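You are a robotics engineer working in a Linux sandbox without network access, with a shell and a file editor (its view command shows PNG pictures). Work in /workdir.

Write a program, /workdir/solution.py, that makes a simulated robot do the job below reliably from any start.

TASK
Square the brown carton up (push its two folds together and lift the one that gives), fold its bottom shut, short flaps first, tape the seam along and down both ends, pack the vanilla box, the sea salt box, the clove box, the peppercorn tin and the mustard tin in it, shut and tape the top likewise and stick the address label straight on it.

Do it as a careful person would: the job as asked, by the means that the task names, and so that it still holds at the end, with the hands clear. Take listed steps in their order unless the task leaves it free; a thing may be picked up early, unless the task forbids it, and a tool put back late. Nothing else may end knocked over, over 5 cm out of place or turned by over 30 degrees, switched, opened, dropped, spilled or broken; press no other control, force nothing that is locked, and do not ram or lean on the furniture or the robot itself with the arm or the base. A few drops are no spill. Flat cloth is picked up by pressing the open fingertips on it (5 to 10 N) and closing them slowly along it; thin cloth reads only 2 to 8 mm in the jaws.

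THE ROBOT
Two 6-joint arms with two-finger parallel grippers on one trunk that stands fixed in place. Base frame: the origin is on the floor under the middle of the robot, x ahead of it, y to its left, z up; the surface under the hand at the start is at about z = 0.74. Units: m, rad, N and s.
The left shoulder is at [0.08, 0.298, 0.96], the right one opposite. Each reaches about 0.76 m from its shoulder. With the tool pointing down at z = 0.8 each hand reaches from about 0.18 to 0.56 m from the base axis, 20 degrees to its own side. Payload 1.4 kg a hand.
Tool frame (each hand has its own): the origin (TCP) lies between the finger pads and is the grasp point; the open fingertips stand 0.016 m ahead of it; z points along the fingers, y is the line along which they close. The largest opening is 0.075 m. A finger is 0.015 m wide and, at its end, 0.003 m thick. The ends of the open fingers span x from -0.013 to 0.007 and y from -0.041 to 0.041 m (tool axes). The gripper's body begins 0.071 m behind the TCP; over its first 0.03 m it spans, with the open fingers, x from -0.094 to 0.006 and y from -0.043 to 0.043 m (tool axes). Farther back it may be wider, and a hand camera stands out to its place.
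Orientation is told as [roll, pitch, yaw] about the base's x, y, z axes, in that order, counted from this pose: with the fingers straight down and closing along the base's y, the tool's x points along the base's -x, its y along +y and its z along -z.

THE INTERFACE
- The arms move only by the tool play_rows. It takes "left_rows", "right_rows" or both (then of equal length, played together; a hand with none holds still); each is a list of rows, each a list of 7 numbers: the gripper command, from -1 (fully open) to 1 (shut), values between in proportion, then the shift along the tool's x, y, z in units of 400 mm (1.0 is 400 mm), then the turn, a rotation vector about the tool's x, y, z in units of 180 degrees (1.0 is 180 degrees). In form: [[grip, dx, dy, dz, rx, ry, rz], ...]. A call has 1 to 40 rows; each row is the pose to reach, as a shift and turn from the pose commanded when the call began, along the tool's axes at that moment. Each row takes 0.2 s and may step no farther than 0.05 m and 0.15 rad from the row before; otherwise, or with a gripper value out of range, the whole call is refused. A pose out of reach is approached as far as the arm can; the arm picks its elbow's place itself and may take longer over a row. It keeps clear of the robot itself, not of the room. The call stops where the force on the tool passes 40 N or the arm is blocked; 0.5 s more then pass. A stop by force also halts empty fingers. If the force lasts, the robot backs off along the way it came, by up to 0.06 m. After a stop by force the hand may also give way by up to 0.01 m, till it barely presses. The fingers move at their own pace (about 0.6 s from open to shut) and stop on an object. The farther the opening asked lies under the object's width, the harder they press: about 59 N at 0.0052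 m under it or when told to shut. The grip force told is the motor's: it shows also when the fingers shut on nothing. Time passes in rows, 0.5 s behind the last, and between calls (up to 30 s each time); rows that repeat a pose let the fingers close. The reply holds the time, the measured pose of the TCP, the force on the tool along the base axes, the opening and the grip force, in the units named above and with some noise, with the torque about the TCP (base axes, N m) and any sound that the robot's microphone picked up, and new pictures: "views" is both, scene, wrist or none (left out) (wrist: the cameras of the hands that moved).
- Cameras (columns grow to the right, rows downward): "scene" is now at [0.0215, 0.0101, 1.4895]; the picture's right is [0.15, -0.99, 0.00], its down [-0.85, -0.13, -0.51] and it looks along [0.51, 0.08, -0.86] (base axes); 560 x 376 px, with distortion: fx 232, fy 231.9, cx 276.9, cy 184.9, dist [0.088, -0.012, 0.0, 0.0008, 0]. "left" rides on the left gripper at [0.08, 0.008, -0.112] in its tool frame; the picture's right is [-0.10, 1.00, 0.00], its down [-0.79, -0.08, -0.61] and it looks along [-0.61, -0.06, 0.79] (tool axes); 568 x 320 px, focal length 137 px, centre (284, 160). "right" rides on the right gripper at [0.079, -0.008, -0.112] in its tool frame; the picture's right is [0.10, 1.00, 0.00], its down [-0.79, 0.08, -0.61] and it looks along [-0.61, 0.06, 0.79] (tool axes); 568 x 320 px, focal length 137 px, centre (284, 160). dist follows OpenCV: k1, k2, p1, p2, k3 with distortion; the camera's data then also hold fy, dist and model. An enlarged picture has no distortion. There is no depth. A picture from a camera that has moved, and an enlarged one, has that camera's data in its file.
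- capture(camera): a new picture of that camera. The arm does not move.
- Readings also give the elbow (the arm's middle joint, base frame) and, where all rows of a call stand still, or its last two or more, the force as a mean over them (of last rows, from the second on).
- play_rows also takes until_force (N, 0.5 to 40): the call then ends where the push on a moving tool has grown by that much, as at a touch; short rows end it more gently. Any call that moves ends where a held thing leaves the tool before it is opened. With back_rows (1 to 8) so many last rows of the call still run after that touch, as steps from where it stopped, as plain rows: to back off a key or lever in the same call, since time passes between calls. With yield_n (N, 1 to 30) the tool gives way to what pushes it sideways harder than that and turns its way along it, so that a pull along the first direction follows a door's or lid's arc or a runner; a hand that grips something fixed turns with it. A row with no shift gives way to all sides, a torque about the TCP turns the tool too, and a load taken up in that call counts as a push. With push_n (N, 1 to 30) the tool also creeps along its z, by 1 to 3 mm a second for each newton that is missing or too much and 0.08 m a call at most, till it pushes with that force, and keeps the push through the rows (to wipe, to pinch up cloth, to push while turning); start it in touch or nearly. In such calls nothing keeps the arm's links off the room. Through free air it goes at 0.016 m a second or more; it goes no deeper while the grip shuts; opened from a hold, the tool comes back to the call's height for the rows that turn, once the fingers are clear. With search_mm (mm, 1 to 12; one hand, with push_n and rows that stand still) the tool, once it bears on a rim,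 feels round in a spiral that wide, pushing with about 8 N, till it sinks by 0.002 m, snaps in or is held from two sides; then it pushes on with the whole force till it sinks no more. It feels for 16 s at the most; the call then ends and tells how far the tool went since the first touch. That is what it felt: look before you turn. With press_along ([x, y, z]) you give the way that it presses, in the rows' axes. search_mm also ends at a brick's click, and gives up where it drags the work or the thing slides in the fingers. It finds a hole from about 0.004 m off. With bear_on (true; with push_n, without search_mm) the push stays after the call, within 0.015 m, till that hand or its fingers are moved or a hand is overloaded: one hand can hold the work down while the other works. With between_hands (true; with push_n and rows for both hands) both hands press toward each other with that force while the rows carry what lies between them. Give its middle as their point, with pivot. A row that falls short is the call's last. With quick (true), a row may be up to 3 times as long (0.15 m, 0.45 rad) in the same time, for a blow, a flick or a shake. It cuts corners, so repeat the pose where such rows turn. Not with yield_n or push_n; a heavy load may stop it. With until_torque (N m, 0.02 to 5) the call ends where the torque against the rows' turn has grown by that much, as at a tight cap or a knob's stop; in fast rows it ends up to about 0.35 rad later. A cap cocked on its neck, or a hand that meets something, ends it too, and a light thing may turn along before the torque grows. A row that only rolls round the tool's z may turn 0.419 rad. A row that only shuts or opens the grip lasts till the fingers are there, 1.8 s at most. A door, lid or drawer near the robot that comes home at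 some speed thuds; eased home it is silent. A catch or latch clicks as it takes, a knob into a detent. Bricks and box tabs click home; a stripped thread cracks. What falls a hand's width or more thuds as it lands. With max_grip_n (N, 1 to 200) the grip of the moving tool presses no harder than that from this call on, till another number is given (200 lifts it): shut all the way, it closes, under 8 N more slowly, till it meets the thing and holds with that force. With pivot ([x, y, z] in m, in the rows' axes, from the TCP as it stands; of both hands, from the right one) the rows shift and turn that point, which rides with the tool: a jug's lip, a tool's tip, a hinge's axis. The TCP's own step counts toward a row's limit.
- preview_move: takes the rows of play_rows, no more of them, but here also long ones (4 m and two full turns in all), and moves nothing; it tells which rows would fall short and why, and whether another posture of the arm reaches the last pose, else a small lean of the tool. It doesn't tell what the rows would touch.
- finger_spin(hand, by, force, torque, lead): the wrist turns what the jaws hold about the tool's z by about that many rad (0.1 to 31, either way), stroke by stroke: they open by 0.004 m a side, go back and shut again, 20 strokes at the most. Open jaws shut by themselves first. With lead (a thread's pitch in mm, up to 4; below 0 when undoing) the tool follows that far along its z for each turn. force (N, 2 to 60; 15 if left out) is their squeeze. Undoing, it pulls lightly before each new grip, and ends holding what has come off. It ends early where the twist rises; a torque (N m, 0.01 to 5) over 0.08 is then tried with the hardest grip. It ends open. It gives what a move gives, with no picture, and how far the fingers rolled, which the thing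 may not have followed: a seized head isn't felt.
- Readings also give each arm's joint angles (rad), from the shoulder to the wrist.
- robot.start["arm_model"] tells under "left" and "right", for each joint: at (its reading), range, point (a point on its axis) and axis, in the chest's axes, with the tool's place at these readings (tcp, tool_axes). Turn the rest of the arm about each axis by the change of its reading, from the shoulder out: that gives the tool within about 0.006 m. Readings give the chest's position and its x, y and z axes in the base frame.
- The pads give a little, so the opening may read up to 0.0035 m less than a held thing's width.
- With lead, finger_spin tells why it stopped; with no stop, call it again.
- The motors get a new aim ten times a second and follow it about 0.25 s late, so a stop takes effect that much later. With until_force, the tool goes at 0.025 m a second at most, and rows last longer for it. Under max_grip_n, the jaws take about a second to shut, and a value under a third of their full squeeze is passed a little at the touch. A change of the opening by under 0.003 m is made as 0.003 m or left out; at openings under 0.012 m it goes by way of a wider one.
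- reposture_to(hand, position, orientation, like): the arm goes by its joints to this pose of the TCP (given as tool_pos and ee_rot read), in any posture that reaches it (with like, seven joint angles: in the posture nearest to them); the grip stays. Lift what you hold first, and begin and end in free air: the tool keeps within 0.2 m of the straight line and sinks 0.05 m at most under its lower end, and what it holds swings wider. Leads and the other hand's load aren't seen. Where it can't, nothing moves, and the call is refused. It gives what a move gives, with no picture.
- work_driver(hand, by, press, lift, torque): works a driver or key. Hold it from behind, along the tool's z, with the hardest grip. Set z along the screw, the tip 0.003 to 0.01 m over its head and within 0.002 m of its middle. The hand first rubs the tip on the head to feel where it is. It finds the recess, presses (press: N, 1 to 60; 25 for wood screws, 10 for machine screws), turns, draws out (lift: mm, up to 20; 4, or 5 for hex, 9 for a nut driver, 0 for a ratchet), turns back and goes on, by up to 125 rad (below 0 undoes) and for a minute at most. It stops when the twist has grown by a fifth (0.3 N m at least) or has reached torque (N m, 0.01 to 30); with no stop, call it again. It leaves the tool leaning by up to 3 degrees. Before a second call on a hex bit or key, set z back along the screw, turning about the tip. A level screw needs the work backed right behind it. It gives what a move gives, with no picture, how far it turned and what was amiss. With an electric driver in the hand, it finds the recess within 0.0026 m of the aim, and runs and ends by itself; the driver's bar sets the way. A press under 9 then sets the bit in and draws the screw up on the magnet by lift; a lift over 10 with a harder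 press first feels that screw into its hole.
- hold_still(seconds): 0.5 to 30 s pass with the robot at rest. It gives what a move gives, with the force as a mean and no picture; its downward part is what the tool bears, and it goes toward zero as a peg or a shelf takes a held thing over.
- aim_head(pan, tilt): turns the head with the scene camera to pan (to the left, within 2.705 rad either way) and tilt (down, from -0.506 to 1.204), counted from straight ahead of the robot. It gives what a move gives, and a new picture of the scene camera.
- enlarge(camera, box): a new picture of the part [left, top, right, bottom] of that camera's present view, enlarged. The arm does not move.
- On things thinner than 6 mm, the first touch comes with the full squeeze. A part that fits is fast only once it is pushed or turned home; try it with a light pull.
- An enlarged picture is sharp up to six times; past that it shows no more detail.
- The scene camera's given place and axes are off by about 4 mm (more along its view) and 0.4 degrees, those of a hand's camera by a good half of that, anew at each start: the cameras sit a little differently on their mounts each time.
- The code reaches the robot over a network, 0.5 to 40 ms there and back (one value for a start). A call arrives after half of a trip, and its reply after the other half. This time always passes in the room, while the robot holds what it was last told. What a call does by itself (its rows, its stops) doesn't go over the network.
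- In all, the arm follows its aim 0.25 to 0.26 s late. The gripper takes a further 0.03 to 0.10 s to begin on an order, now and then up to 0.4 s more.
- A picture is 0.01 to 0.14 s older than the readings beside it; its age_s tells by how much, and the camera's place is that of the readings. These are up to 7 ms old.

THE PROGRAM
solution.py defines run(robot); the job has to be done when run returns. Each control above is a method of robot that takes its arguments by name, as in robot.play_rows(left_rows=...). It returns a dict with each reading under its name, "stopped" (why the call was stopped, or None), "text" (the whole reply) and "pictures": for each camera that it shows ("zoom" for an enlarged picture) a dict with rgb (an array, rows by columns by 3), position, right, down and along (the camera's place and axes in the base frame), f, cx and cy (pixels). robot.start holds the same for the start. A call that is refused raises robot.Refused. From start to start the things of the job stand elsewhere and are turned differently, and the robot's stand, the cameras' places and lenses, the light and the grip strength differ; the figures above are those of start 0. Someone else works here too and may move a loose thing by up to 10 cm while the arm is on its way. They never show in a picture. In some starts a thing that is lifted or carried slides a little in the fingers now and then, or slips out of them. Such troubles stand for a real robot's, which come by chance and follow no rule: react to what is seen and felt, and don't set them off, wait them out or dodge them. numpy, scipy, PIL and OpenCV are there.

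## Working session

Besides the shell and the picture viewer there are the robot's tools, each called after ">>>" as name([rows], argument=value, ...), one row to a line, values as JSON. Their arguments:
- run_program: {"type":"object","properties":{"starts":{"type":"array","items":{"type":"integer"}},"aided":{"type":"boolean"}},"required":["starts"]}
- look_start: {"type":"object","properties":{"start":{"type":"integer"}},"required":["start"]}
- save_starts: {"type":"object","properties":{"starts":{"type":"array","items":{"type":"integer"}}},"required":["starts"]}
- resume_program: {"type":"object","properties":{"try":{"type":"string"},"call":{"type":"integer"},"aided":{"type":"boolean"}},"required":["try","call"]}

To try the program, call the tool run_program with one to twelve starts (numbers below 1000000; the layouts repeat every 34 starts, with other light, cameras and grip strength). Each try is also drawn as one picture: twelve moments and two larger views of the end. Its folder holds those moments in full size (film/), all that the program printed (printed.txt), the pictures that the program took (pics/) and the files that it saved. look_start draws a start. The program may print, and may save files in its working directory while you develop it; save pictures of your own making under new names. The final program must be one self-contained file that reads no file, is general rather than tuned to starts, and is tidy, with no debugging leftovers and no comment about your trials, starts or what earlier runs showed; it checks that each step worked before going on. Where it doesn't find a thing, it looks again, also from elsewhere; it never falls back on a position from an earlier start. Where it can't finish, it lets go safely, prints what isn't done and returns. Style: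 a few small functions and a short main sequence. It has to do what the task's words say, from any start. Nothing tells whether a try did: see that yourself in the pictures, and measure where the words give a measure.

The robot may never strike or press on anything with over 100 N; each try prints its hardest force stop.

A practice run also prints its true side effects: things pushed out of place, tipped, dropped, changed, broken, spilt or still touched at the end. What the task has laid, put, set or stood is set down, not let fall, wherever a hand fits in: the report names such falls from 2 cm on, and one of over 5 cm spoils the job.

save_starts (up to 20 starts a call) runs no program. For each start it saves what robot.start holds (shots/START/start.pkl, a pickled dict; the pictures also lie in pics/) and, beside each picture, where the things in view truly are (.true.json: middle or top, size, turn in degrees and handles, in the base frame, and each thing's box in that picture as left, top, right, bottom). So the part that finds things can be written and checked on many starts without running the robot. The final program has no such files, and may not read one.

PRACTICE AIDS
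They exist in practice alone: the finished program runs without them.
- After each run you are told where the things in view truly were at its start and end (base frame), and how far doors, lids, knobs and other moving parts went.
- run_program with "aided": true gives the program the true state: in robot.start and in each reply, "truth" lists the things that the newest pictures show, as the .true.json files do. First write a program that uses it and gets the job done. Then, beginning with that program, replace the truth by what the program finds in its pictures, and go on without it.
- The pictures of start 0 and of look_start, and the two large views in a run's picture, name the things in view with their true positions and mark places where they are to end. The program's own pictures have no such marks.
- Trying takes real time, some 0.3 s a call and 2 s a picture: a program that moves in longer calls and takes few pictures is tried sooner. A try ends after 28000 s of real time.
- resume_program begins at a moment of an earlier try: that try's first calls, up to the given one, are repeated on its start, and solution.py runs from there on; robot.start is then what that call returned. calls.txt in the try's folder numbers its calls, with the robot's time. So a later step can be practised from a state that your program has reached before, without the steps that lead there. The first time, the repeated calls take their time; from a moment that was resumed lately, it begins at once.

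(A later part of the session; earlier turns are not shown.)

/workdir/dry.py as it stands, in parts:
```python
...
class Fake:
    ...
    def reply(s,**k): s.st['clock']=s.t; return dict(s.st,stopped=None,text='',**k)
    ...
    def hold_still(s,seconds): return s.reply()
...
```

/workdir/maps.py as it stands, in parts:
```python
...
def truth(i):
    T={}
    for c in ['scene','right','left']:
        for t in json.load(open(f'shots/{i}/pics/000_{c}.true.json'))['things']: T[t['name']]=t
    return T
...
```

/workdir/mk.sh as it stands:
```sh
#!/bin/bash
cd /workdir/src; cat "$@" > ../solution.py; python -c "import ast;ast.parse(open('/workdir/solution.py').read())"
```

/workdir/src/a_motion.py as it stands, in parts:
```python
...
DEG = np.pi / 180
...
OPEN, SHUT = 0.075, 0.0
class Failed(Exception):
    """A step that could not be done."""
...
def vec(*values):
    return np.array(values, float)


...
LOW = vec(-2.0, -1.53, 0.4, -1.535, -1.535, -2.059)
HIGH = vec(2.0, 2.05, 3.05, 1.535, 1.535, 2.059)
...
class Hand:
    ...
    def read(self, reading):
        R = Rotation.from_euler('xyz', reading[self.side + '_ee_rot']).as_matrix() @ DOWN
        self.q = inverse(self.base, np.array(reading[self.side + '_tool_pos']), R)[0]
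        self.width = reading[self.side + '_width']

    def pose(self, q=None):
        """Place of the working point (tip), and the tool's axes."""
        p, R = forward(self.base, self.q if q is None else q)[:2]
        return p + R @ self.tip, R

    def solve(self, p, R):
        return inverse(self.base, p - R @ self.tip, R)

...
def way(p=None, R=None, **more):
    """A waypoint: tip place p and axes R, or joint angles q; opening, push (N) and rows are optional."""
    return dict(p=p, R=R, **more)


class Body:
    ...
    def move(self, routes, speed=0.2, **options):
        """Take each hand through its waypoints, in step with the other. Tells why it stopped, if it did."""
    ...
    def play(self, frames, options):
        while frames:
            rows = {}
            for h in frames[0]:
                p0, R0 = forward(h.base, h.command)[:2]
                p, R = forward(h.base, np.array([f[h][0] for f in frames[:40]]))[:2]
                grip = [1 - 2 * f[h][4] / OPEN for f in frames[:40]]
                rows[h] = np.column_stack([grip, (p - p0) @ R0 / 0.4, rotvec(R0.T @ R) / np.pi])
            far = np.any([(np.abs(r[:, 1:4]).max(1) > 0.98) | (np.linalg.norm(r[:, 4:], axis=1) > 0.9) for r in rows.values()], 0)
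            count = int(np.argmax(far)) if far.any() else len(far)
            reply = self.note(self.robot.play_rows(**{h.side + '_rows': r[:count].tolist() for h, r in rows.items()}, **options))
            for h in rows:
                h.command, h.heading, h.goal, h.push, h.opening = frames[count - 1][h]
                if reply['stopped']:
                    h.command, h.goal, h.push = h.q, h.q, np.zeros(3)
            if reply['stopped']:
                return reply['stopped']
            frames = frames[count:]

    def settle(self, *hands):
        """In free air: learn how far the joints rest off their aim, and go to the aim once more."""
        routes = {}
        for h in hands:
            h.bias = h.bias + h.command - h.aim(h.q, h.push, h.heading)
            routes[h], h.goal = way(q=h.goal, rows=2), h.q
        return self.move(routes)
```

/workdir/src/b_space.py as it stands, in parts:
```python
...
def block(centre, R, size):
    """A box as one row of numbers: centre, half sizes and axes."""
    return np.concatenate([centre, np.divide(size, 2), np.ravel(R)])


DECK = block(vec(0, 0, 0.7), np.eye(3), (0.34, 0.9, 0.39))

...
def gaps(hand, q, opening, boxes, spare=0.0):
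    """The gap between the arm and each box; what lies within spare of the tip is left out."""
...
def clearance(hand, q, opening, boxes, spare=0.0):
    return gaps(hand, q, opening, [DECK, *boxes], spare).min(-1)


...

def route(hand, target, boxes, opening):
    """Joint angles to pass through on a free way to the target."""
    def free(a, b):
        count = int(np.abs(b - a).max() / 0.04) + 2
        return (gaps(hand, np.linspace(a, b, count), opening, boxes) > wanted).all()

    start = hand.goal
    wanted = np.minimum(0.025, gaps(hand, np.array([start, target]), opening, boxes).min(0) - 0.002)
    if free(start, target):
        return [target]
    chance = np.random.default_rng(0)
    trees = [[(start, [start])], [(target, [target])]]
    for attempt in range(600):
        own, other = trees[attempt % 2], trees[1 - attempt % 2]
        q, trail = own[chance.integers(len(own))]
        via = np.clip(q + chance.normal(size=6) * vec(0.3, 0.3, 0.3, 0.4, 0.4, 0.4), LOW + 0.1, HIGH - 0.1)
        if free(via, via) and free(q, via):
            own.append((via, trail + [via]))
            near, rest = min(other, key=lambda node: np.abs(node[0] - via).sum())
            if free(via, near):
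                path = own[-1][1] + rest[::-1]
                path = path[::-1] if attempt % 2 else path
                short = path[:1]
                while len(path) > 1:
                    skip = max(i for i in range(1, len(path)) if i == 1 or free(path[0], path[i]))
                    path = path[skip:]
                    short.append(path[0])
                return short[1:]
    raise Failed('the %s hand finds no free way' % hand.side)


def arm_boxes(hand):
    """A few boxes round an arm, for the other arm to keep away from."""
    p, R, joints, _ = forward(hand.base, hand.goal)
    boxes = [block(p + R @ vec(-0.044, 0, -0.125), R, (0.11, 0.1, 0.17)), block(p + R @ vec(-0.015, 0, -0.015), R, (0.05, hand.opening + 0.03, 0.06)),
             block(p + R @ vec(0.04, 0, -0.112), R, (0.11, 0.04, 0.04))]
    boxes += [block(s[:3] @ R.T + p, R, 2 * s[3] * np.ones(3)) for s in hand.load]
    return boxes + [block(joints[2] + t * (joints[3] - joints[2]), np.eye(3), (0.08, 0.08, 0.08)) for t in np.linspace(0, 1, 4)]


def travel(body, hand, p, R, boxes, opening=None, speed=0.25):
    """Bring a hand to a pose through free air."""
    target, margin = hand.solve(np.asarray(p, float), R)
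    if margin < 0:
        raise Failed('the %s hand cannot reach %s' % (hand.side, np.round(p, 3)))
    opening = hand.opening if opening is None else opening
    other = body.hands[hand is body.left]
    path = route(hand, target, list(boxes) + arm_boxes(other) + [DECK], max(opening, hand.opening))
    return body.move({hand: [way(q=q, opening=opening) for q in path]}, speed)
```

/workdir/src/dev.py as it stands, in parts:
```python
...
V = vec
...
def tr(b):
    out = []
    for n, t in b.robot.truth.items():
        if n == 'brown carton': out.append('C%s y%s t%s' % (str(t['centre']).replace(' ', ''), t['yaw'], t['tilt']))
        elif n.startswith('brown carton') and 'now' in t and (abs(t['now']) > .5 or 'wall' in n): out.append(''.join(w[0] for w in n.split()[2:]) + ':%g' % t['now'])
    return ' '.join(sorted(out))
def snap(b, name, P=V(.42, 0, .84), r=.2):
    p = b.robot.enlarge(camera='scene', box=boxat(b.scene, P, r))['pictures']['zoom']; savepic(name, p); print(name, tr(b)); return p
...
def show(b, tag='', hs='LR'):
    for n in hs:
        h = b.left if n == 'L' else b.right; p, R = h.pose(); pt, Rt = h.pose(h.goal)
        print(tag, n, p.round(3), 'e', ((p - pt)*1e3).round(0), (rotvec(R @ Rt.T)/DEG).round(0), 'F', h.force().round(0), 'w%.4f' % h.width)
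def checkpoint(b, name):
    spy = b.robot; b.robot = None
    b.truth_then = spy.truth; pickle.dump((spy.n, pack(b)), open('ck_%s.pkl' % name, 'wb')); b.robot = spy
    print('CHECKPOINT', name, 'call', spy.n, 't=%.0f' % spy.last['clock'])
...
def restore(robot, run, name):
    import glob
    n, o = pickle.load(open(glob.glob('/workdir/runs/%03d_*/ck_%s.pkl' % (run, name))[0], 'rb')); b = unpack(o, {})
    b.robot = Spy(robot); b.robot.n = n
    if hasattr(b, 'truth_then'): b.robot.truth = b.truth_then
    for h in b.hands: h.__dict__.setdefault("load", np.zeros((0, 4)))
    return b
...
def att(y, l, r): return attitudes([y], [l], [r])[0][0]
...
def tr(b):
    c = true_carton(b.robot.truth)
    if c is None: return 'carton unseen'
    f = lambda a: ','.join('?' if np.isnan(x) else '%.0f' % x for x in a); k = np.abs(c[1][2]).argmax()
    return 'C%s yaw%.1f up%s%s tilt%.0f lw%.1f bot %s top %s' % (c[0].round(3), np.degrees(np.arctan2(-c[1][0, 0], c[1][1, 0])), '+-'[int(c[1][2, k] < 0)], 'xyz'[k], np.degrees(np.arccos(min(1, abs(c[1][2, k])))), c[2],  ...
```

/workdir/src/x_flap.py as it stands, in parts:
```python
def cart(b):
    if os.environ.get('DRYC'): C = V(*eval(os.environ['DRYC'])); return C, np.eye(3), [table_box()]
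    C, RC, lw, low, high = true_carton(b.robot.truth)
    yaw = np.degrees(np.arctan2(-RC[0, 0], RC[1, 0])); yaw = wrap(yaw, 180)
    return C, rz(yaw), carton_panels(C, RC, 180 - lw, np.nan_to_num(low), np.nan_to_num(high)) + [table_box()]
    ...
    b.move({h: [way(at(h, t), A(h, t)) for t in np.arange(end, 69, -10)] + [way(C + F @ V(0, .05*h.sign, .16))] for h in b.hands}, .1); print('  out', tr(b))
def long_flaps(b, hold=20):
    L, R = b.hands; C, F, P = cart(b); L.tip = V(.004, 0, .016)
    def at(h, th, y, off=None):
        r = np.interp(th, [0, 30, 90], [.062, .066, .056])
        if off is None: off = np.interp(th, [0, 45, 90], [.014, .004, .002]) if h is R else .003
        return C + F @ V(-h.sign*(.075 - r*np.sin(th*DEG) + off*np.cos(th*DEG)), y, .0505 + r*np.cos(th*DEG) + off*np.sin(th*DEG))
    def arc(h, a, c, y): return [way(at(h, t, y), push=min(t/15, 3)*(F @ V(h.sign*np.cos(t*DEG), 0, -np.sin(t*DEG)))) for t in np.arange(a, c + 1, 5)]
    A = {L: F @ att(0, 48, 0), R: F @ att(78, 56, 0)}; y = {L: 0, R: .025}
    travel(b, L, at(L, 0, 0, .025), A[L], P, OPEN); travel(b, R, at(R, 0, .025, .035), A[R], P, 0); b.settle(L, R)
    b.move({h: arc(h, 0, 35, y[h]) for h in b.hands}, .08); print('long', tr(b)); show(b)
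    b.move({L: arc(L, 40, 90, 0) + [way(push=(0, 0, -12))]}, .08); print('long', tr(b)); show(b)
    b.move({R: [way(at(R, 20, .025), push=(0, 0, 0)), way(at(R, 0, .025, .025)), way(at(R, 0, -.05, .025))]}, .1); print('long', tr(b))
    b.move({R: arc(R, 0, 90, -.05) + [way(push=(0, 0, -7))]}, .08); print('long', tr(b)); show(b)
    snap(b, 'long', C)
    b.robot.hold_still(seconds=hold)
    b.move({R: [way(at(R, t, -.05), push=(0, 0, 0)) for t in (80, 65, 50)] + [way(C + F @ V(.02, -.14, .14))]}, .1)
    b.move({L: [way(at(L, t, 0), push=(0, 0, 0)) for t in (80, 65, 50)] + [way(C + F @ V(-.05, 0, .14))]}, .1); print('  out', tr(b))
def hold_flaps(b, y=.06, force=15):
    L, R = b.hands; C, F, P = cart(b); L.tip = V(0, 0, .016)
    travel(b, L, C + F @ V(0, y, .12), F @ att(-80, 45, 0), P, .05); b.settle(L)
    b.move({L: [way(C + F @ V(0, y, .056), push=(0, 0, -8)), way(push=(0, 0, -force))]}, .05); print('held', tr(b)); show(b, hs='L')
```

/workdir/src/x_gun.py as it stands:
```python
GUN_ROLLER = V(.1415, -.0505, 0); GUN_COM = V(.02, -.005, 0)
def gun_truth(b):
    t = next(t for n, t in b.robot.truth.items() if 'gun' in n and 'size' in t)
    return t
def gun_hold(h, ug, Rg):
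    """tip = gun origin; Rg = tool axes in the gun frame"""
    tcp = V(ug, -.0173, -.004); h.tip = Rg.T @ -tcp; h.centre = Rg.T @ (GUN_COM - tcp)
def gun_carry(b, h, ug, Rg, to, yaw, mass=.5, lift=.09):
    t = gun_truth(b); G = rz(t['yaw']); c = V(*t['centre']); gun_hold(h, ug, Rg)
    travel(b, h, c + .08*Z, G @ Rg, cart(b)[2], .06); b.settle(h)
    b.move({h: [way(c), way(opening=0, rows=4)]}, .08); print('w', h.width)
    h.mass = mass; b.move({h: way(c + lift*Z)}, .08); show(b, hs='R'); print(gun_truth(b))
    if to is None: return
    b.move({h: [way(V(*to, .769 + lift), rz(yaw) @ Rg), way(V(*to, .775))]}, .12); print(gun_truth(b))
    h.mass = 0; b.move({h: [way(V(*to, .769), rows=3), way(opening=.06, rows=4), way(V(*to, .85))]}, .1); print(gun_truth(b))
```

>>> resume_program(try="024_start30", call=33, aided=true)

```text
start 30: the program ran to its end; ended at 252 s after 29 calls; force stops 0; side effects: pc carton left bottom is still touched; pc carton front bottom is still touched; picture: runs/029_start30/film.png
truly, at the start (base frame, m): brown carton middle [0.441, -0.007, 0.742], turned -90.0 degrees; vanilla box middle [0.63, 0.241, 0.753], turned 88.0 degrees; brown carton inside top [0.396, -0.007, 0.818], turned -90.0 degrees; sea salt box middle [0.624, 0.038, 0.76], turned -25.0 degrees; clove box middle [0.67, -0.112, 0.758], turned -67.0 degrees; peppercorn tin middle [0.475, 0.169, 0.76], turned 166.0 degrees; mustard tin middle [0.38, 0.342, 0.76], turned 124.0 degrees; address label middle [0.6, -0.375, 0.815], turned -90.0 degrees; brown carton back bottom flap middle [0.352, -0.157, 0.751], turned to 0.0 degrees (shut 90.0, open 0.0); brown carton back wall middle [0.441, -0.157, 0.751], turned to 178.0 degrees (shut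 90.0, open 0.0); brown carton back top flap middle [0.529, -0.157, 0.751], turned to 0.0 degrees (shut 90.0, open 0.0); brown carton front bottom flap middle [0.352, -0.007, 0.742], turned to 0.0 degrees (shut 90.0, open 0.0); brown carton left bottom flap middle [0.356, 0.023, 0.748], turned to 0.0 degrees (shut 90.0, open 0.0); brown carton left wall middle [0.441, 0.023, 0.748], turned to 2.0 degrees (shut 90.0, open 0.0); brown carton left top flap middle [0.526, 0.023, 0.748], turned to 0.0 degrees (shut 90.0, open 0.0); label feeder middle [0.626, -0.375, 0.777], turned -90.0 degrees
truly, at the end (base frame, m): brown carton middle [0.33, 0.001, 0.866], turned -91.0 degrees; vanilla box middle [0.63, 0.241, 0.753], turned 88.0 degrees; brown carton inside top [0.407, -0.001, 0.911], turned -91.0 degrees; sea salt box middle [0.624, 0.038, 0.76], turned -25.0 degrees; clove box middle [0.67, -0.112, 0.758], turned -67.0 degrees; peppercorn tin middle [0.466, 0.419, 0.76], turned 167.0 degrees; mustard tin middle [0.38, 0.342, 0.76], turned 124.0 degrees; address label middle [0.6, -0.375, 0.815], turned -90.0 degrees; brown carton left bottom flap middle [0.409, 0.068, 0.913], turned to 90.1 degrees (shut 90.0, open 0.0); brown carton left wall middle [0.41, 0.106, 0.866], turned to 90.2 degrees (shut 90.0, open 0.0); brown carton front bottom flap middle [0.368, 0.0, 0.916], turned to 90.3 degrees (shut 90.0, open 0.0); brown carton back bottom flap middle [0.468, -0.002, 0.952], turned to 24.9 degrees (shut 90.0, open 0.0); brown carton back wall middle [0.484, -0.003, 0.866], turned to 89.8 degrees (shut 90.0, open 0.0); brown carton right bottom flap middle [0.405, -0.07, 0.913], turned to 90.1 degrees (shut 90.0, open 0.0); brown carton left top flap middle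 [0.41, 0.106, 0.781], turned to -0.0 degrees (shut 90.0, open 0.0); brown carton front top flap middle [0.336, 0.0, 0.777], turned to 7.4 degrees (shut 90.0, open 0.0)
truly, parts that move: brown carton back bottom flap turns from 90 (shut) to 0 (open) degrees: 0 at the start, 0 to 46.3 on the way, 24.9 at the end; brown carton back wall turns from 90 (shut) to 0 (open) degrees: 178 at the start, 89.7 to 178 on the way, 89.8 at the end; brown carton back top flap turns from 90 (shut) to 0 (open) degrees: 0 at the start, -3.4 to 1.7 on the way, -2.9 at the end; brown carton front bottom flap turns from 90 (shut) to 0 (open) degrees: 0 at the start, 0 to 90.3 on the way, 90.3 at the end; brown carton left bottom flap turns from 90 (shut) to 0 (open) degrees: 0 at the start, 0 to 146.6 on the way, 90.1 at the end; brown carton left wall turns from 90 (shut) to 0 (open) degrees: 2 at the start, 2 to 90.3 on the way, 90.2 at the end; brown carton left top flap turns from 90 (shut) to 0 (open) degrees: 0 at the start, 0 to 0 on the way, -0 at the end; brown carton right wall turns from 90 (shut) to 0 (open) degrees: 89.9 at the start, 89.9 to 90.3 on the way, 90.2 at the end
a0 C[ 0.421 -0.001  0.866] yaw0.3 up-z tilt0 lw89.9 bot ?,-0,0,0 top ?,-0,?,0
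in C[ 0.423 -0.001  0.866] yaw0.3 up-z tilt0 lw90.0 bot ?,146,0,146 top ?,-0,?,0
  out C[ 0.421 -0.001  0.866] yaw0.3 up-z tilt0 lw90.0 bot 0,89,0,89 top ?,?,?,0
CHECKPOINT short call 43 t=184
long C[ 0.423 -0.003  0.866] yaw1.1 up-z tilt0 lw90.2 bot 28,89,26,89 top ?,?,2,?
 L [ 0.372 -0.002  0.973] e [-10.  -0.   1.] [ 0.  1. -1.] F [ 5. -1. -3.] w0.0749
 R [0.482 0.023 0.981] e [18. -1.  7.] [ 1. -4. -1.] F [-3.  1. -3.] w0.0000
long C[ 0.417 -0.003  0.866] yaw1.1 up-z tilt0 lw90.3 bot 90,90,25,90 top 5,?,?,?
 L [ 0.398 -0.002  0.917] e [-4. -1. -2.] [ 0.  1. -1.] F [  2.  -0. -14.] w0.0749
 R [0.477 0.023 0.981] e [13. -1.  7.] [ 1. -3. -1.] F [-3.  1. -3.] w0.0000
long C[ 0.417 -0.003  0.866] yaw1.0 up-z tilt0 lw90.3 bot 90,90,11,90 top 5,?,?,?
long C[ 0.402 -0.004  0.865] yaw0.9 up-z tilt1 lw90.3 bot 90,90,46,90 top 15,?,?,?
 L [ 0.399 -0.002  0.916] e [-3. -1. -3.] [ 0.  1. -1.] F [  1.  -0. -13.] w0.0749
 R [ 0.465 -0.049  0.939] e [25.  2. 21.] [ 1. -6. -1.] F [ -1.   3. -12.] w0.0000
long C[ 0.402 -0.004  0.865] yaw0.9 up-z tilt1 lw90.3 bot 90,90,46,90 top 15,?,?,?
  out C[ 0.406 -0.002  0.866] yaw-0.3 up-z tilt0 lw90.2 bot 53,89,25,89 top ?,?,?,0
a1 C[ 0.407 -0.002  0.866] yaw-0.3 up-z tilt0 lw90.2 bot 53,89,25,89 top 6,?,?,?
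CHECKPOINT long call 56 t=240
held C[ 0.407 -0.001  0.866] yaw-1.4 up-z tilt0 lw90.2 bot 90,90,25,90 top 7,-0,?,?
 L [0.401 0.065 0.921] e [-6.  7. -1.] [2. 3. 2.] F [  2.  -5. -20.] w0.0500
[]
CHECKPOINT held call 62 t=252
```

View /workdir/runs/029_start30/long.png

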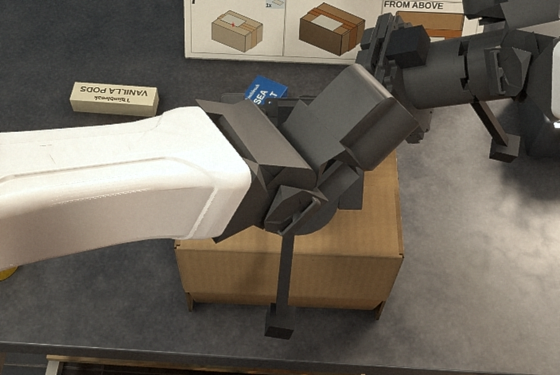

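View /workdir/runs/029_start30/a3.png

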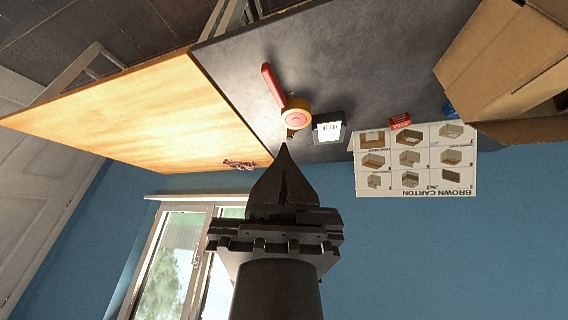

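```bash
cd /workdir; python - <<'E'
s=open('/workdir/src/x_flap.py').read()
a=s.index('def long_flaps'); e=s.index('def hold_flaps')
s=s[:a]+'''def long_flaps(b, hold=30):
    L, R = b.hands; C, F, P = cart(b); L.tip = V(.004, 0, .016)
    def at(h, th, off=None):
        r = np.interp(th, [0, 30, 90], [.062, .064, .056])
        if off is None: off = np.interp(th, [0, 45, 90], [.014, .004, .002]) if h is R else .003
        return C + F @ V(-h.sign*(.075 - r*np.sin(th*DEG) + off*np.cos(th*DEG)), 0 if h is L else .02, .0505 + r*np.cos(th*DEG) + off*np.sin(th*DEG))
    A = lambda h, t: F @ (att(0, np.interp(t, [10, 55], [48, 68]), 0) if h is L else att(78, 56, 0))
    def arc(h, a, c): return [way(at(h, t), A(h, t), push=min(t/4, 5)*(F @ V(h.sign*np.cos(t*DEG), 0, -np.sin(t*DEG)*min(1, t/60)))) for t in np.arange(a, c + 1, 5)]
    travel(b, L, at(L, 0, .025), A(L, 0), P, OPEN); travel(b, R, at(R, 0, .035), A(R, 0), P, 0); b.settle(L, R)
    for seg in ((0, 30), (35, 50), (55, 70), (75, 90)):
        b.move({h: arc(h, *seg) for h in b.hands}, .08); print('long', tr(b)); show(b)
    b.move({h: way(push=(0, 0, -6.5)) for h in b.hands}); print('long', tr(b)); show(b)
    snap(b, 'long', C)
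    b.robot.hold_still(seconds=hold)
    b.move({h: [way(at(h, t), push=(0, 0, 0)) for t in (80, 65, 50)] + [way(C + F @ (V(.03, -.06, .14) if h is R else V(-.06, 0, .14)))] for h in b.hands}, .1); print('  out', tr(b))
'''+s[e:]
s=s.replace("y=.06, force=15","y=.06, force=12")
open('/workdir/src/x_flap.py','w').write(s)
E
cat > src/e7.py <<'E'
def run(robot):
    b = restore(robot, 29, 'short'); L, R = b.hands
    long_flaps(b)
    b.move({R: [way((.36, -.14, 1.06), att(40, 55, 0)), way((.33, -.3, 1.08), att(0, 50, 0))]})
    snap(b, 'a1', V(.42, 0, .9))
    checkpoint(b, 'long')
    hold_flaps(b)
    snap(b, 'a2', V(.45, -.45, .76)); print([t for n, t in b.robot.truth.items() if 'carton' not in n])
    checkpoint(b, 'held')
E
./mk.sh a_motion.py b_space.py dev.py x_flap.py x_gun.py e7.py; python dry.py 30 | tail -2
```

```text
CHECKPOINT held call 60 t=38
DRY OK t=38
```

>>> resume_program(try="029_start30", call=43, aided=true)

```text
start 30: the program ran to its end; ended at 248 s after 17 calls; force stops 0; side effects: none; picture: runs/030_start30/film.png
truly, at the start (base frame, m): brown carton middle [0.441, -0.007, 0.742], turned -90.0 degrees; vanilla box middle [0.63, 0.241, 0.753], turned 88.0 degrees; brown carton inside top [0.396, -0.007, 0.818], turned -90.0 degrees; sea salt box middle [0.624, 0.038, 0.76], turned -25.0 degrees; clove box middle [0.67, -0.112, 0.758], turned -67.0 degrees; peppercorn tin middle [0.475, 0.169, 0.76], turned 166.0 degrees; mustard tin middle [0.38, 0.342, 0.76], turned 124.0 degrees; address label middle [0.6, -0.375, 0.815], turned -90.0 degrees; brown carton back bottom flap middle [0.352, -0.157, 0.751], turned to 0.0 degrees (shut 90.0, open 0.0); brown carton back wall middle [0.441, -0.157,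 0.751], turned to 178.0 degrees (shut 90.0, open 0.0); brown carton back top flap middle [0.529, -0.157, 0.751], turned to 0.0 degrees (shut 90.0, open 0.0); brown carton front bottom flap middle [0.352, -0.007, 0.742], turned to 0.0 degrees (shut 90.0, open 0.0); brown carton left bottom flap middle [0.356, 0.023, 0.748], turned to 0.0 degrees (shut 90.0, open 0.0); brown carton left wall middle [0.441, 0.023, 0.748], turned to 2.0 degrees (shut 90.0, open 0.0); brown carton left top flap middle [0.526, 0.023, 0.748], turned to 0.0 degrees (shut 90.0, open 0.0); label feeder middle [0.626, -0.375, 0.777], turned -90.0 degrees
truly, at the end (base frame, m): brown carton middle [0.311, 0.004, 0.866], turned -96.0 degrees; vanilla box middle [0.63, 0.241, 0.753], turned 88.0 degrees; brown carton inside top [0.388, -0.004, 0.911], turned -96.0 degrees; sea salt box middle [0.624, 0.038, 0.76], turned -25.0 degrees; clove box middle [0.67, -0.112, 0.758], turned -67.0 degrees; peppercorn tin middle [0.466, 0.419, 0.76], turned 167.0 degrees; mustard tin middle [0.38, 0.342, 0.76], turned 124.0 degrees; address label middle [0.6, -0.375, 0.815], turned -90.0 degrees; brown carton right bottom flap middle [0.381, -0.073, 0.914], turned to 88.8 degrees (shut 90.0, open 0.0); brown carton right wall middle [0.377, -0.111, 0.866], turned to 89.4 degrees (shut 90.0, open 0.0); brown carton front bottom flap middle [0.342, 0.001, 0.94], turned to 53.3 degrees (shut 90.0, open 0.0); brown carton back bottom flap middle [0.447, -0.011, 0.951], turned to 27.4 degrees (shut 90.0, open 0.0); brown carton right top flap middle [0.377, -0.111, 0.782], turned to 0.0 degrees (shut 90.0, open 0.0); brown carton back wall middle [0.464, -0.013, 0.866], turned to 90.6 degrees (shut 90.0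, open 0.0); brown carton left bottom flap middle [0.394, 0.064, 0.914], turned to 89.0 degrees (shut 90.0, open 0.0); red tape gun middle [0.494, -0.498, 0.769], turned 5.0 degrees
truly, parts that move: brown carton back bottom flap turns from 90 (shut) to 0 (open) degrees: 0 at the start, 0 to 49.4 on the way, 27.4 at the end; brown carton back wall turns from 90 (shut) to 0 (open) degrees: 178 at the start, 90 to 178 on the way, 90.6 at the end; brown carton back top flap turns from 90 (shut) to 0 (open) degrees: 0 at the start, -1 to 1.1 on the way, -1 at the end; brown carton front bottom flap turns from 90 (shut) to 0 (open) degrees: 0 at the start, 0 to 90.3 on the way, 53.3 at the end; brown carton left bottom flap turns from 90 (shut) to 0 (open) degrees: 0 at the start, 0 to 146.6 on the way, 89 at the end; brown carton left wall turns from 90 (shut) to 0 (open) degrees: 2 at the start, 2 to 90 on the way, 89.4 at the end; brown carton left top flap turns from 90 (shut) to 0 (open) degrees: 0 at the start, 0 to 0 on the way, -0 at the end; brown carton right wall turns from 90 (shut) to 0 (open) degrees: 89.9 at the start, 89.3 to 90 on the way, 89.4 at the end
.3 bot 45,89,40,89 top ?,?,1,?
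 L [ 0.387 -0.001  0.962] e [-4.  1.  3.] [ 1.  0. -1.] F [ 8. -1. -5.] w0.0749
 R [0.468 0.018 0.968] e [16. -0.  9.] [ 1. -3. -1.] F [-4.  1. -5.] w0.0000
long C[ 0.421 -0.001  0.866] yaw1.4 up-z tilt0 lw89.3 bot 68,89,44,89 top 1,?,?,?
 L [ 0.4   -0.001  0.942] e [-1.  1.  2.] [ 0.  0. -0.] F [ 6. -1. -7.] w0.0749
 R [0.465 0.019 0.962] e [24.  0. 22.] [ 2. -6. -1.] F [-2.  3. -9.] w0.0000
long C[ 0.416 -0.002  0.866] yaw1.5 up-z tilt0 lw89.3 bot 90,90,49,90 top 4,?,?,?
 L [ 0.402 -0.001  0.92 ] e [0. 0. 0.] [0. 0. 0.] F [ 3. -1. -7.] w0.0749
 R [0.47  0.022 0.948] e [30.  3. 29.] [ 2. -7. -1.] F [ -0.   4. -11.] w0.0000
long C[ 0.415 -0.002  0.866] yaw1.5 up-z tilt0 lw89.3 bot 90,90,49,90 top 5,?,?,?
 L [ 0.402 -0.001  0.92 ] e [-0.  0. -0.] [ 0.  0. -0.] F [ 3. -1. -8.] w0.0749
 R [0.469 0.022 0.946] e [29.  3. 27.] [ 2. -7. -1.] F [ -0.   4. -12.] w0.0000
long C[ 0.415 -0.002  0.866] yaw1.5 up-z tilt0 lw89.3 bot 90,90,49,90 top 5,?,?,?
  out C[ 0.388 -0.004  0.866] yaw-5.7 up-z tilt0 lw89.4 bot 53,89,27,89 top ?,?,-1,0
a1 C[ 0.388 -0.004  0.866] yaw-5.6 up-z tilt0 lw89.4 bot 53,89,27,89 top 2,?,?,0
CHECKPOINT long call 56 t=243
held C[ 0.388 -0.004  0.866] yaw-5.6 up-z tilt0 lw89.4 bot 53,89,27,89 top 2,?,?,0
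 L [ 0.167 -0.151  1.202] e [-226. -207.  279.] [-55.   6.  67.] F [ 178. -171. -101.] w0.0500
a2 C[ 0.388 -0.004  0.866] yaw-5.6 up-z tilt0 lw89.4 bot 53,89,27,89 top 2,?,?,0
[{'name': 'vanilla box', 'centre': [0.63, 0.241, 0.753], 'size': [0.115, 0.032, 0.026], 'yaw': 88.0, 'tilt': 0, 'foot_top_z': [0.74, 0.766]}, {'name': 'sea salt box', 'centre': [0.624, 0.038, 0.76], 'size': [0.066, 0.046, 0.04], 'yaw': -25.0, 'tilt': 0, 'foot_top_z': [0.74, 0.78]}, {'name': 'clove box', 'centre': [0.67, -0.112, 0.758], 'size': [0.06, 0.042, 0.036], 'yaw': -67.0, 'tilt': 0, 'foot_top_z': [0.74, 0.776]}, {'name': 'peppercorn tin', 'centre': [0.466, 0.419, 0.76], 'size': [0.053, 0.053, 0.04], 'yaw': 167.0, 'tilt': 0, 'foot_top_z': [0.74, 0.78]}, {'name': 'mustard tin', 'centre': [0.38, 0.342, 0.76], 'size': [0.053, 0.053, 0.04], 'yaw': 124.0, 'tilt': 0, 'foot_top_z': [0.74, 0.78]}, {'name': 'address label', 'centre': [0.6, -0.375, 0.815], 'size': [0.076, 0.114, 0.0], 'yaw': -90.0, 'tilt': 0, 'foot_top_z': [0.814, 0.816]}, {'name': 'red tape gun', 'centre': [0.494, -0.498, 0.769], 'size': [0.307, 0.125, 0.058], 'yaw': 5.0, 'tilt': 0, 'foot_top_z': [0.74, 0.798], 'handles': [[0.402, -0.523, 0.769]]}]
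CHECKPOINT held call 60 t=248
```

```bash
cd /workdir; python - <<'E'
import re
for run in ('030','029'):
  for l in open('runs/%s_start30/replies.txt'%run):
    parts=l.strip().split(' | ')
    other=[p for p in parts[1:] if not re.match(r'(left|right)[_ ](tool_pos|ee_rot|wrist_force|torque|width|finger_force|joint|elbow)|chest|head',p)]
    f=[p.split(': ')[1] for p in parts if 'wrist_force' in p or 'tool_pos' in p]
    if run=='030' or other: print(run,parts[0][:90],f,other)
E
cat runs/030_start30/printed.txt | head -8
```

```text
030 #44 play_rows clock: 190.9 ['[0.3128, -0.0007, 0.9892]', '[0.2, -0.5, 0.7]', '[0.4235, -0.0656, 1.038]', '[-3.7, -0.7, -1.5]'] []
030 #45 play_rows clock: 198.3 ['[0.3135, -0.0014, 0.9894]', '[-0.9, 2.5, -0.5]', '[0.5264, 0.0062, 0.9911]', '[1.7, 0.1, 2.0]'] []
030 #46 play_rows clock: 199.3 ['[0.3128, -0.0015, 0.9925]', '[0.7, -0.7, 0.0]', '[0.5282, 0.0068, 0.9851]', '[-3.0, -0.6, 0.1]'] []
030 #47 play_rows clock: 201.4 ['[0.3606, -0.0008, 0.9856]', '[-3.0, -2.6, 1.2]', '[0.4709, 0.0058, 0.9802]', '[10.9, 1.9, 2.7]'] []
030 #48 play_rows clock: 202.8 ['[0.3742, -0.0009, 0.9719]', '[-4.2, 1.5, 5.2]', '[0.4642, 0.0053, 0.9763]', '[7.8, 1.7, 4.4]'] []
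030 #49 play_rows clock: 204.3 ['[0.3862, -0.0008, 0.9519]', '[-1.4, -0.8, 6.8]', '[0.4616, 0.0057, 0.9702]', '[4.9, -0.2, 7.5]'] []
030 #50 play_rows clock: 205.7 ['[0.389, -0.0015, 0.9298]', '[0.4, -2.7, 6.6]', '[0.4656, 0.0086, 0.9562]', '[1.8, -0.8, 8.5]'] []
030 #51 play_rows clock: 206.4 ['[0.3886, -0.0013, 0.9293]', '[-0.5, 0.4, 6.7]', '[0.465, 0.0084, 0.9542]', '[1.2, -0.4, 10.2]'] []
030 #52 enlarge 3.37 times; it has an f, cx and cy of its own [] []
030 #53 hold_still clock: 237.1 ['[0.3893, -0.0006, 0.9293]', '[0.3, -0.2, 6.9]', '[0.4653, 0.0084, 0.9534]', '[0.9, -1.6, 10.7]'] ['left_mean force: [-0.34, -0.34, 7.09]', 'right_mean force: [1.5, -0.88, 10.05]']
030 #54 play_rows clock: 239.7 ['[0.3461, -0.0018, 1.016]', '[1.1, 0.1, -3.0]', '[0.454, -0.0769, 1.0103]', '[0.0, 0.4, -1.1]'] []
030 #55 play_rows clock: 242.6 ['[0.3461, -0.0019, 1.0163]', '[1.5, 1.4, -1.6]', '[0.319, -0.3017, 1.092]', '[0.0, 0.1, 0.4]'] []
030 #56 enlarge 3.26 times; it has an f, cx and cy of its own [] []
030 #57 play_rows clock: 246.2 ['[0.1531, -0.1434, 1.2026]', '[1.4, -1.2, 0.3]', '[0.319, -0.302, 1.0922]', '[0.6, 0.3, -1.7]'] ["left hand out of reach, approached as far as the arm can: row 14 (row 14: the arm would meet the robot's body; short by 0.023 m and 0.052 rad)"]
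030 #58 play_rows clock: 247.0 ['[0.1532, -0.1431, 1.2027]', '[0.5, -1.7, -1.4]', '[0.319, -0.302, 1.0923]', '[0.6, 0.2, -1.3]'] ["left hand out of reach, approached as far as the arm can: row 1 (row 1: the arm would meet the robot's body; short by 0.015 m and 0.087 rad)"]
030 #59 play_rows clock: 247.8 ['[0.1532, -0.1431, 1.2027]', '[0.6, -1.7, -0.7]', '[0.319, -0.302, 1.0923]', '[0.3, -0.2, -2.2]'] ["left hand out of reach, approached as far as the arm can: row 1 (row 1: the arm would meet the robot's body; short by 0.015 m and 0.052 rad)"]
030 #60 enlarge 3.80 times; it has an f, cx and cy of its own [] []
029 #41 hold_still clock: 149.5 ['[0.4278, 0.0735, 0.8842]', '[2.0, -3.1, 1.5]', '[0.427, -0.0751, 0.8858]', '[1.9, 3.7, 2.9]'] ['left_mean force: [1.48, -3.04, 2.07]', 'right_mean force: [1.78, 3.49, 3.1]']
029 #42 hold_still clock: 180.1 ['[0.4276, 0.0735, 0.8842]', '[0.6, -2.6, 0.3]', '[0.4268, -0.0751, 0.8859]', '[0.7, 2.6, 1.2]'] ['left_mean force: [0.99, -2.92, 1.9]', 'right_mean force: [1.25, 3.29, 2.76]']
029 #52 hold_still clock: 232.8 ['[0.3892, -0.0014, 0.9295]', '[-1.6, 0.9, 12.4]', '[0.4615, -0.0624, 0.9461]', '[2.9, -1.4, 9.8]'] ['left_mean force: [-1.12, 0.48, 11.62]', 'right_mean force: [2.31, -0.22, 10.02]']
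long C[ 0.422 -0.001  0.866] yaw1.4 up-z tilt0 lw89.3 bot 27,89,33,89 top ?,?,1,?
 L [ 0.372 -0.001  0.973] e [-4.  1. -0.] [ 1.  1. -1.] F [ 8. -1. -3.] w0.0749
 R [0.473 0.019 0.971] e [ 3. -0. -5.] [-0.  0.  0.] F [-4.  1. -3.] w0.0000
long C[ 0.422 -0.001  0.866] yaw1.4 up-z tilt0 lw89.3 bot 45,89,40,89 top ?,?,1,?
 L [ 0.387 -0.001  0.962] e [-4.  1.  3.] [ 1.  0. -1.] F [ 8. -1. -5.] w0.0749
 R [0.468 0.018 0.968] e [16. -0.  9.] [ 1. -3. -1.] F [-4.  1. -5.] w0.0000
long C[ 0.421 -0.001  0.866] yaw1.4 up-z tilt0 lw89.3 bot 68,89,44,89 top 1,?,?,?
 L [ 0.4   -0.001  0.942] e [-1.  1.  2.] [ 0.  0. -0.] F [ 6. -1. -7.] w0.0749
```

View /workdir/runs/030_start30/film.png

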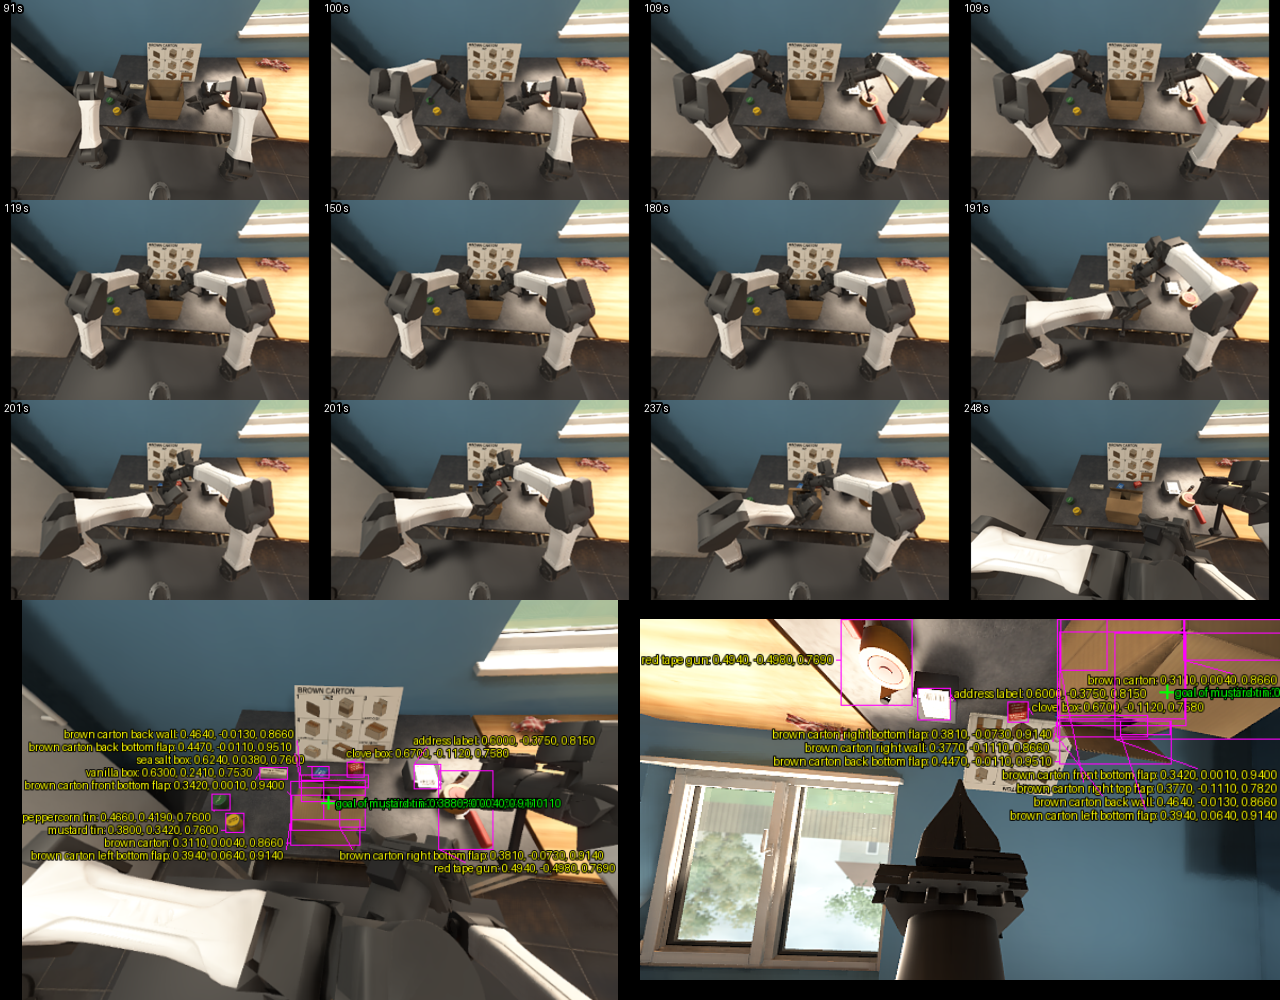

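```bash
cd /workdir; python - <<'E'
s=open('/workdir/src/b_space.py').read()
a=s.index('def route('); e=s.index('def arm_boxes')
s=s[:a]+'''def route(hand, target, boxes, opening):
    """Joint angles to pass through on a short, free way to the target."""
    def free(path):
        q = np.vstack([np.linspace(a, b, int(np.abs(b - a).max() / 0.05) + 2) for a, b in zip(path, path[1:])])
        return all((gaps(hand, part, opening, boxes) > wanted).all() for part in (q[2::4], q))

    def backed(q):
        p, R = hand.pose(q)
        shifts = np.array([up * Z - back * R[:, 2] for up in (0, 0.04, 0.08, 0.14) for back in (0, 0.04, 0.09)])
        vias, margin = hand.solve(p + shifts, R)
        return vias[margin > -0.02]

    start = hand.goal
    wanted = np.minimum(0.025, 0.75 * gaps(hand, np.array([start, target]), opening, boxes).min(0) - 0.002)
    chance = np.random.default_rng(0)
    ends = [(a, b) for a in [start, *backed(start)] for b in [target, *backed(target)]]
    for spread in (0, 0.15, 0.3, 0.5):
        paths = []
        for a, b in ends:
            via = (a + b) / 2 + spread * (chance.normal(size=6) - vec(0, 1, 0, 0, 0, 0))
            paths.append(np.array([start, a, np.clip(via, LOW + 0.05, HIGH - 0.05), b, target]))
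        for path in sorted(paths, key=lambda path: np.linalg.norm(np.diff(path, axis=0), axis=1).sum()):
            if free(path):
                return [b for a, b in zip(path, path[1:]) if np.abs(b - a).max() > 1e-4] or [target]
    raise Failed('the %s hand finds no free way' % hand.side)


'''+s[e:]
s=s.replace("DECK = block(vec(0, 0, 0.7), np.eye(3), (0.34, 0.9, 0.39))","TRUNK = [block(vec(0, 0, 0.7), np.eye(3), (0.34, 0.9, 0.39)), block(vec(-0.03, 0, 1.25), np.eye(3), (0.2, 0.16, 0.7))]")
s=s.replace("[DECK, *boxes]","[*TRUNK, *boxes]").replace("+ [DECK], max","+ TRUNK, max")
open('/workdir/src/b_space.py','w').write(s)
s=open('/workdir/src/a_motion.py').read()
s=s.replace("""            for h in rows:
                h.command, h.heading, h.goal, h.push, h.opening = frames[count - 1][h]
                if reply['stopped']:
                    h.command, h.goal, h.push = h.q, h.q, np.zeros(3)
            if reply['stopped']:
                return reply['stopped']
""","""            stopped = reply['stopped']
            for h in rows:
                h.command, h.heading, h.goal, h.push, h.opening = frames[count - 1][h]
                if reply['stopped'] or h.side + ' hand out of reach' in reply['text']:
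                    h.command, h.goal, h.push, stopped = h.q, h.q, np.zeros(3), stopped or 'out of reach'
            if stopped:
                return stopped
""")
s+='''
    def track(self, routes, most=6.0, free=np.eye(3), speed=0.08):
        """Like move, but after each waypoint push harder, by `most` N at the most, toward where a hand lags."""
        extra = {h: np.zeros(3) for h in routes}
        for points in zip(*routes.values()):
            stopped = self.move({h: dict(point, push=point['push'] + extra[h]) for h, point in zip(routes, points)}, speed)
            if stopped:
                return stopped
            for h in routes:
                extra[h] = extra[h] + 160 * free @ (h.pose(h.goal)[0] - h.pose()[0])
                extra[h] *= min(1, most / (np.linalg.norm(extra[h]) + 1e-9))
'''
open('/workdir/src/a_motion.py','w').write(s)
s=open('/workdir/src/dev.py').read()
s=s.replace("            snd = [","            if 'out of reach' in r.get('text', ''): print('REACH', s.n, [l for l in r['text'].split('\\n') if 'out of reach' in l])\n            snd = [")
open('/workdir/src/dev.py','w').write(s)
s=open('/workdir/src/x_flap.py').read()
s=s.replace("for t in np.arange(a, c + 1, 5)]\n    travel(b, L, at(L, 0, .025)","for t in np.arange(a, c + 1, 8.5)]\n    travel(b, L, at(L, 0, .025)")
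s=s.replace("""    for seg in ((0, 30), (35, 50), (55, 70), (75, 90)):
        b.move({h: arc(h, *seg) for h in b.hands}, .08); print('long', tr(b)); show(b)
""","""    mv = b.move
    def spy(*a, **k): r = mv(*a, **k); print(tr(b).split('yaw')[0], tr(b).split('lw')[1], *[(h.push.round(0), ((h.pose()[0] - h.pose(h.goal)[0])*1e3).round(0)) for h in b.hands]); return r
    b.move = spy; b.track({h: arc(h, 5, 90) for h in b.hands}); del b.move
""")
open('/workdir/src/x_flap.py','w').write(s)
E
sed -i "s/; print(\[t for n, t in b.robot.truth.items() if 'carton' not in n\])//" src/e7.py
sed -i "s/print(tr(b).split('yaw')\[0\], tr(b).split('lw')\[1\], \*\[(h.push.round(0), ((h.pose()\[0\] - h.pose(h.goal)\[0\])\*1e3).round(0)) for h in b.hands\])/print(tr(b)[:8], tr(b)[-30:], *[x for h in b.hands for x in (h.push.round(0), ((h.pose()[0] - h.pose(h.goal)[0])*1e3).round(0))])/" src/x_flap.py
./mk.sh a_motion.py b_space.py dev.py x_flap.py x_gun.py e7.py; time python dry.py 30 | tail -2
```

```text
CHECKPOINT held call 67 t=29
DRY OK t=29
real	0m1.937s
user	0m1.382s
sys	0m0.170s
```

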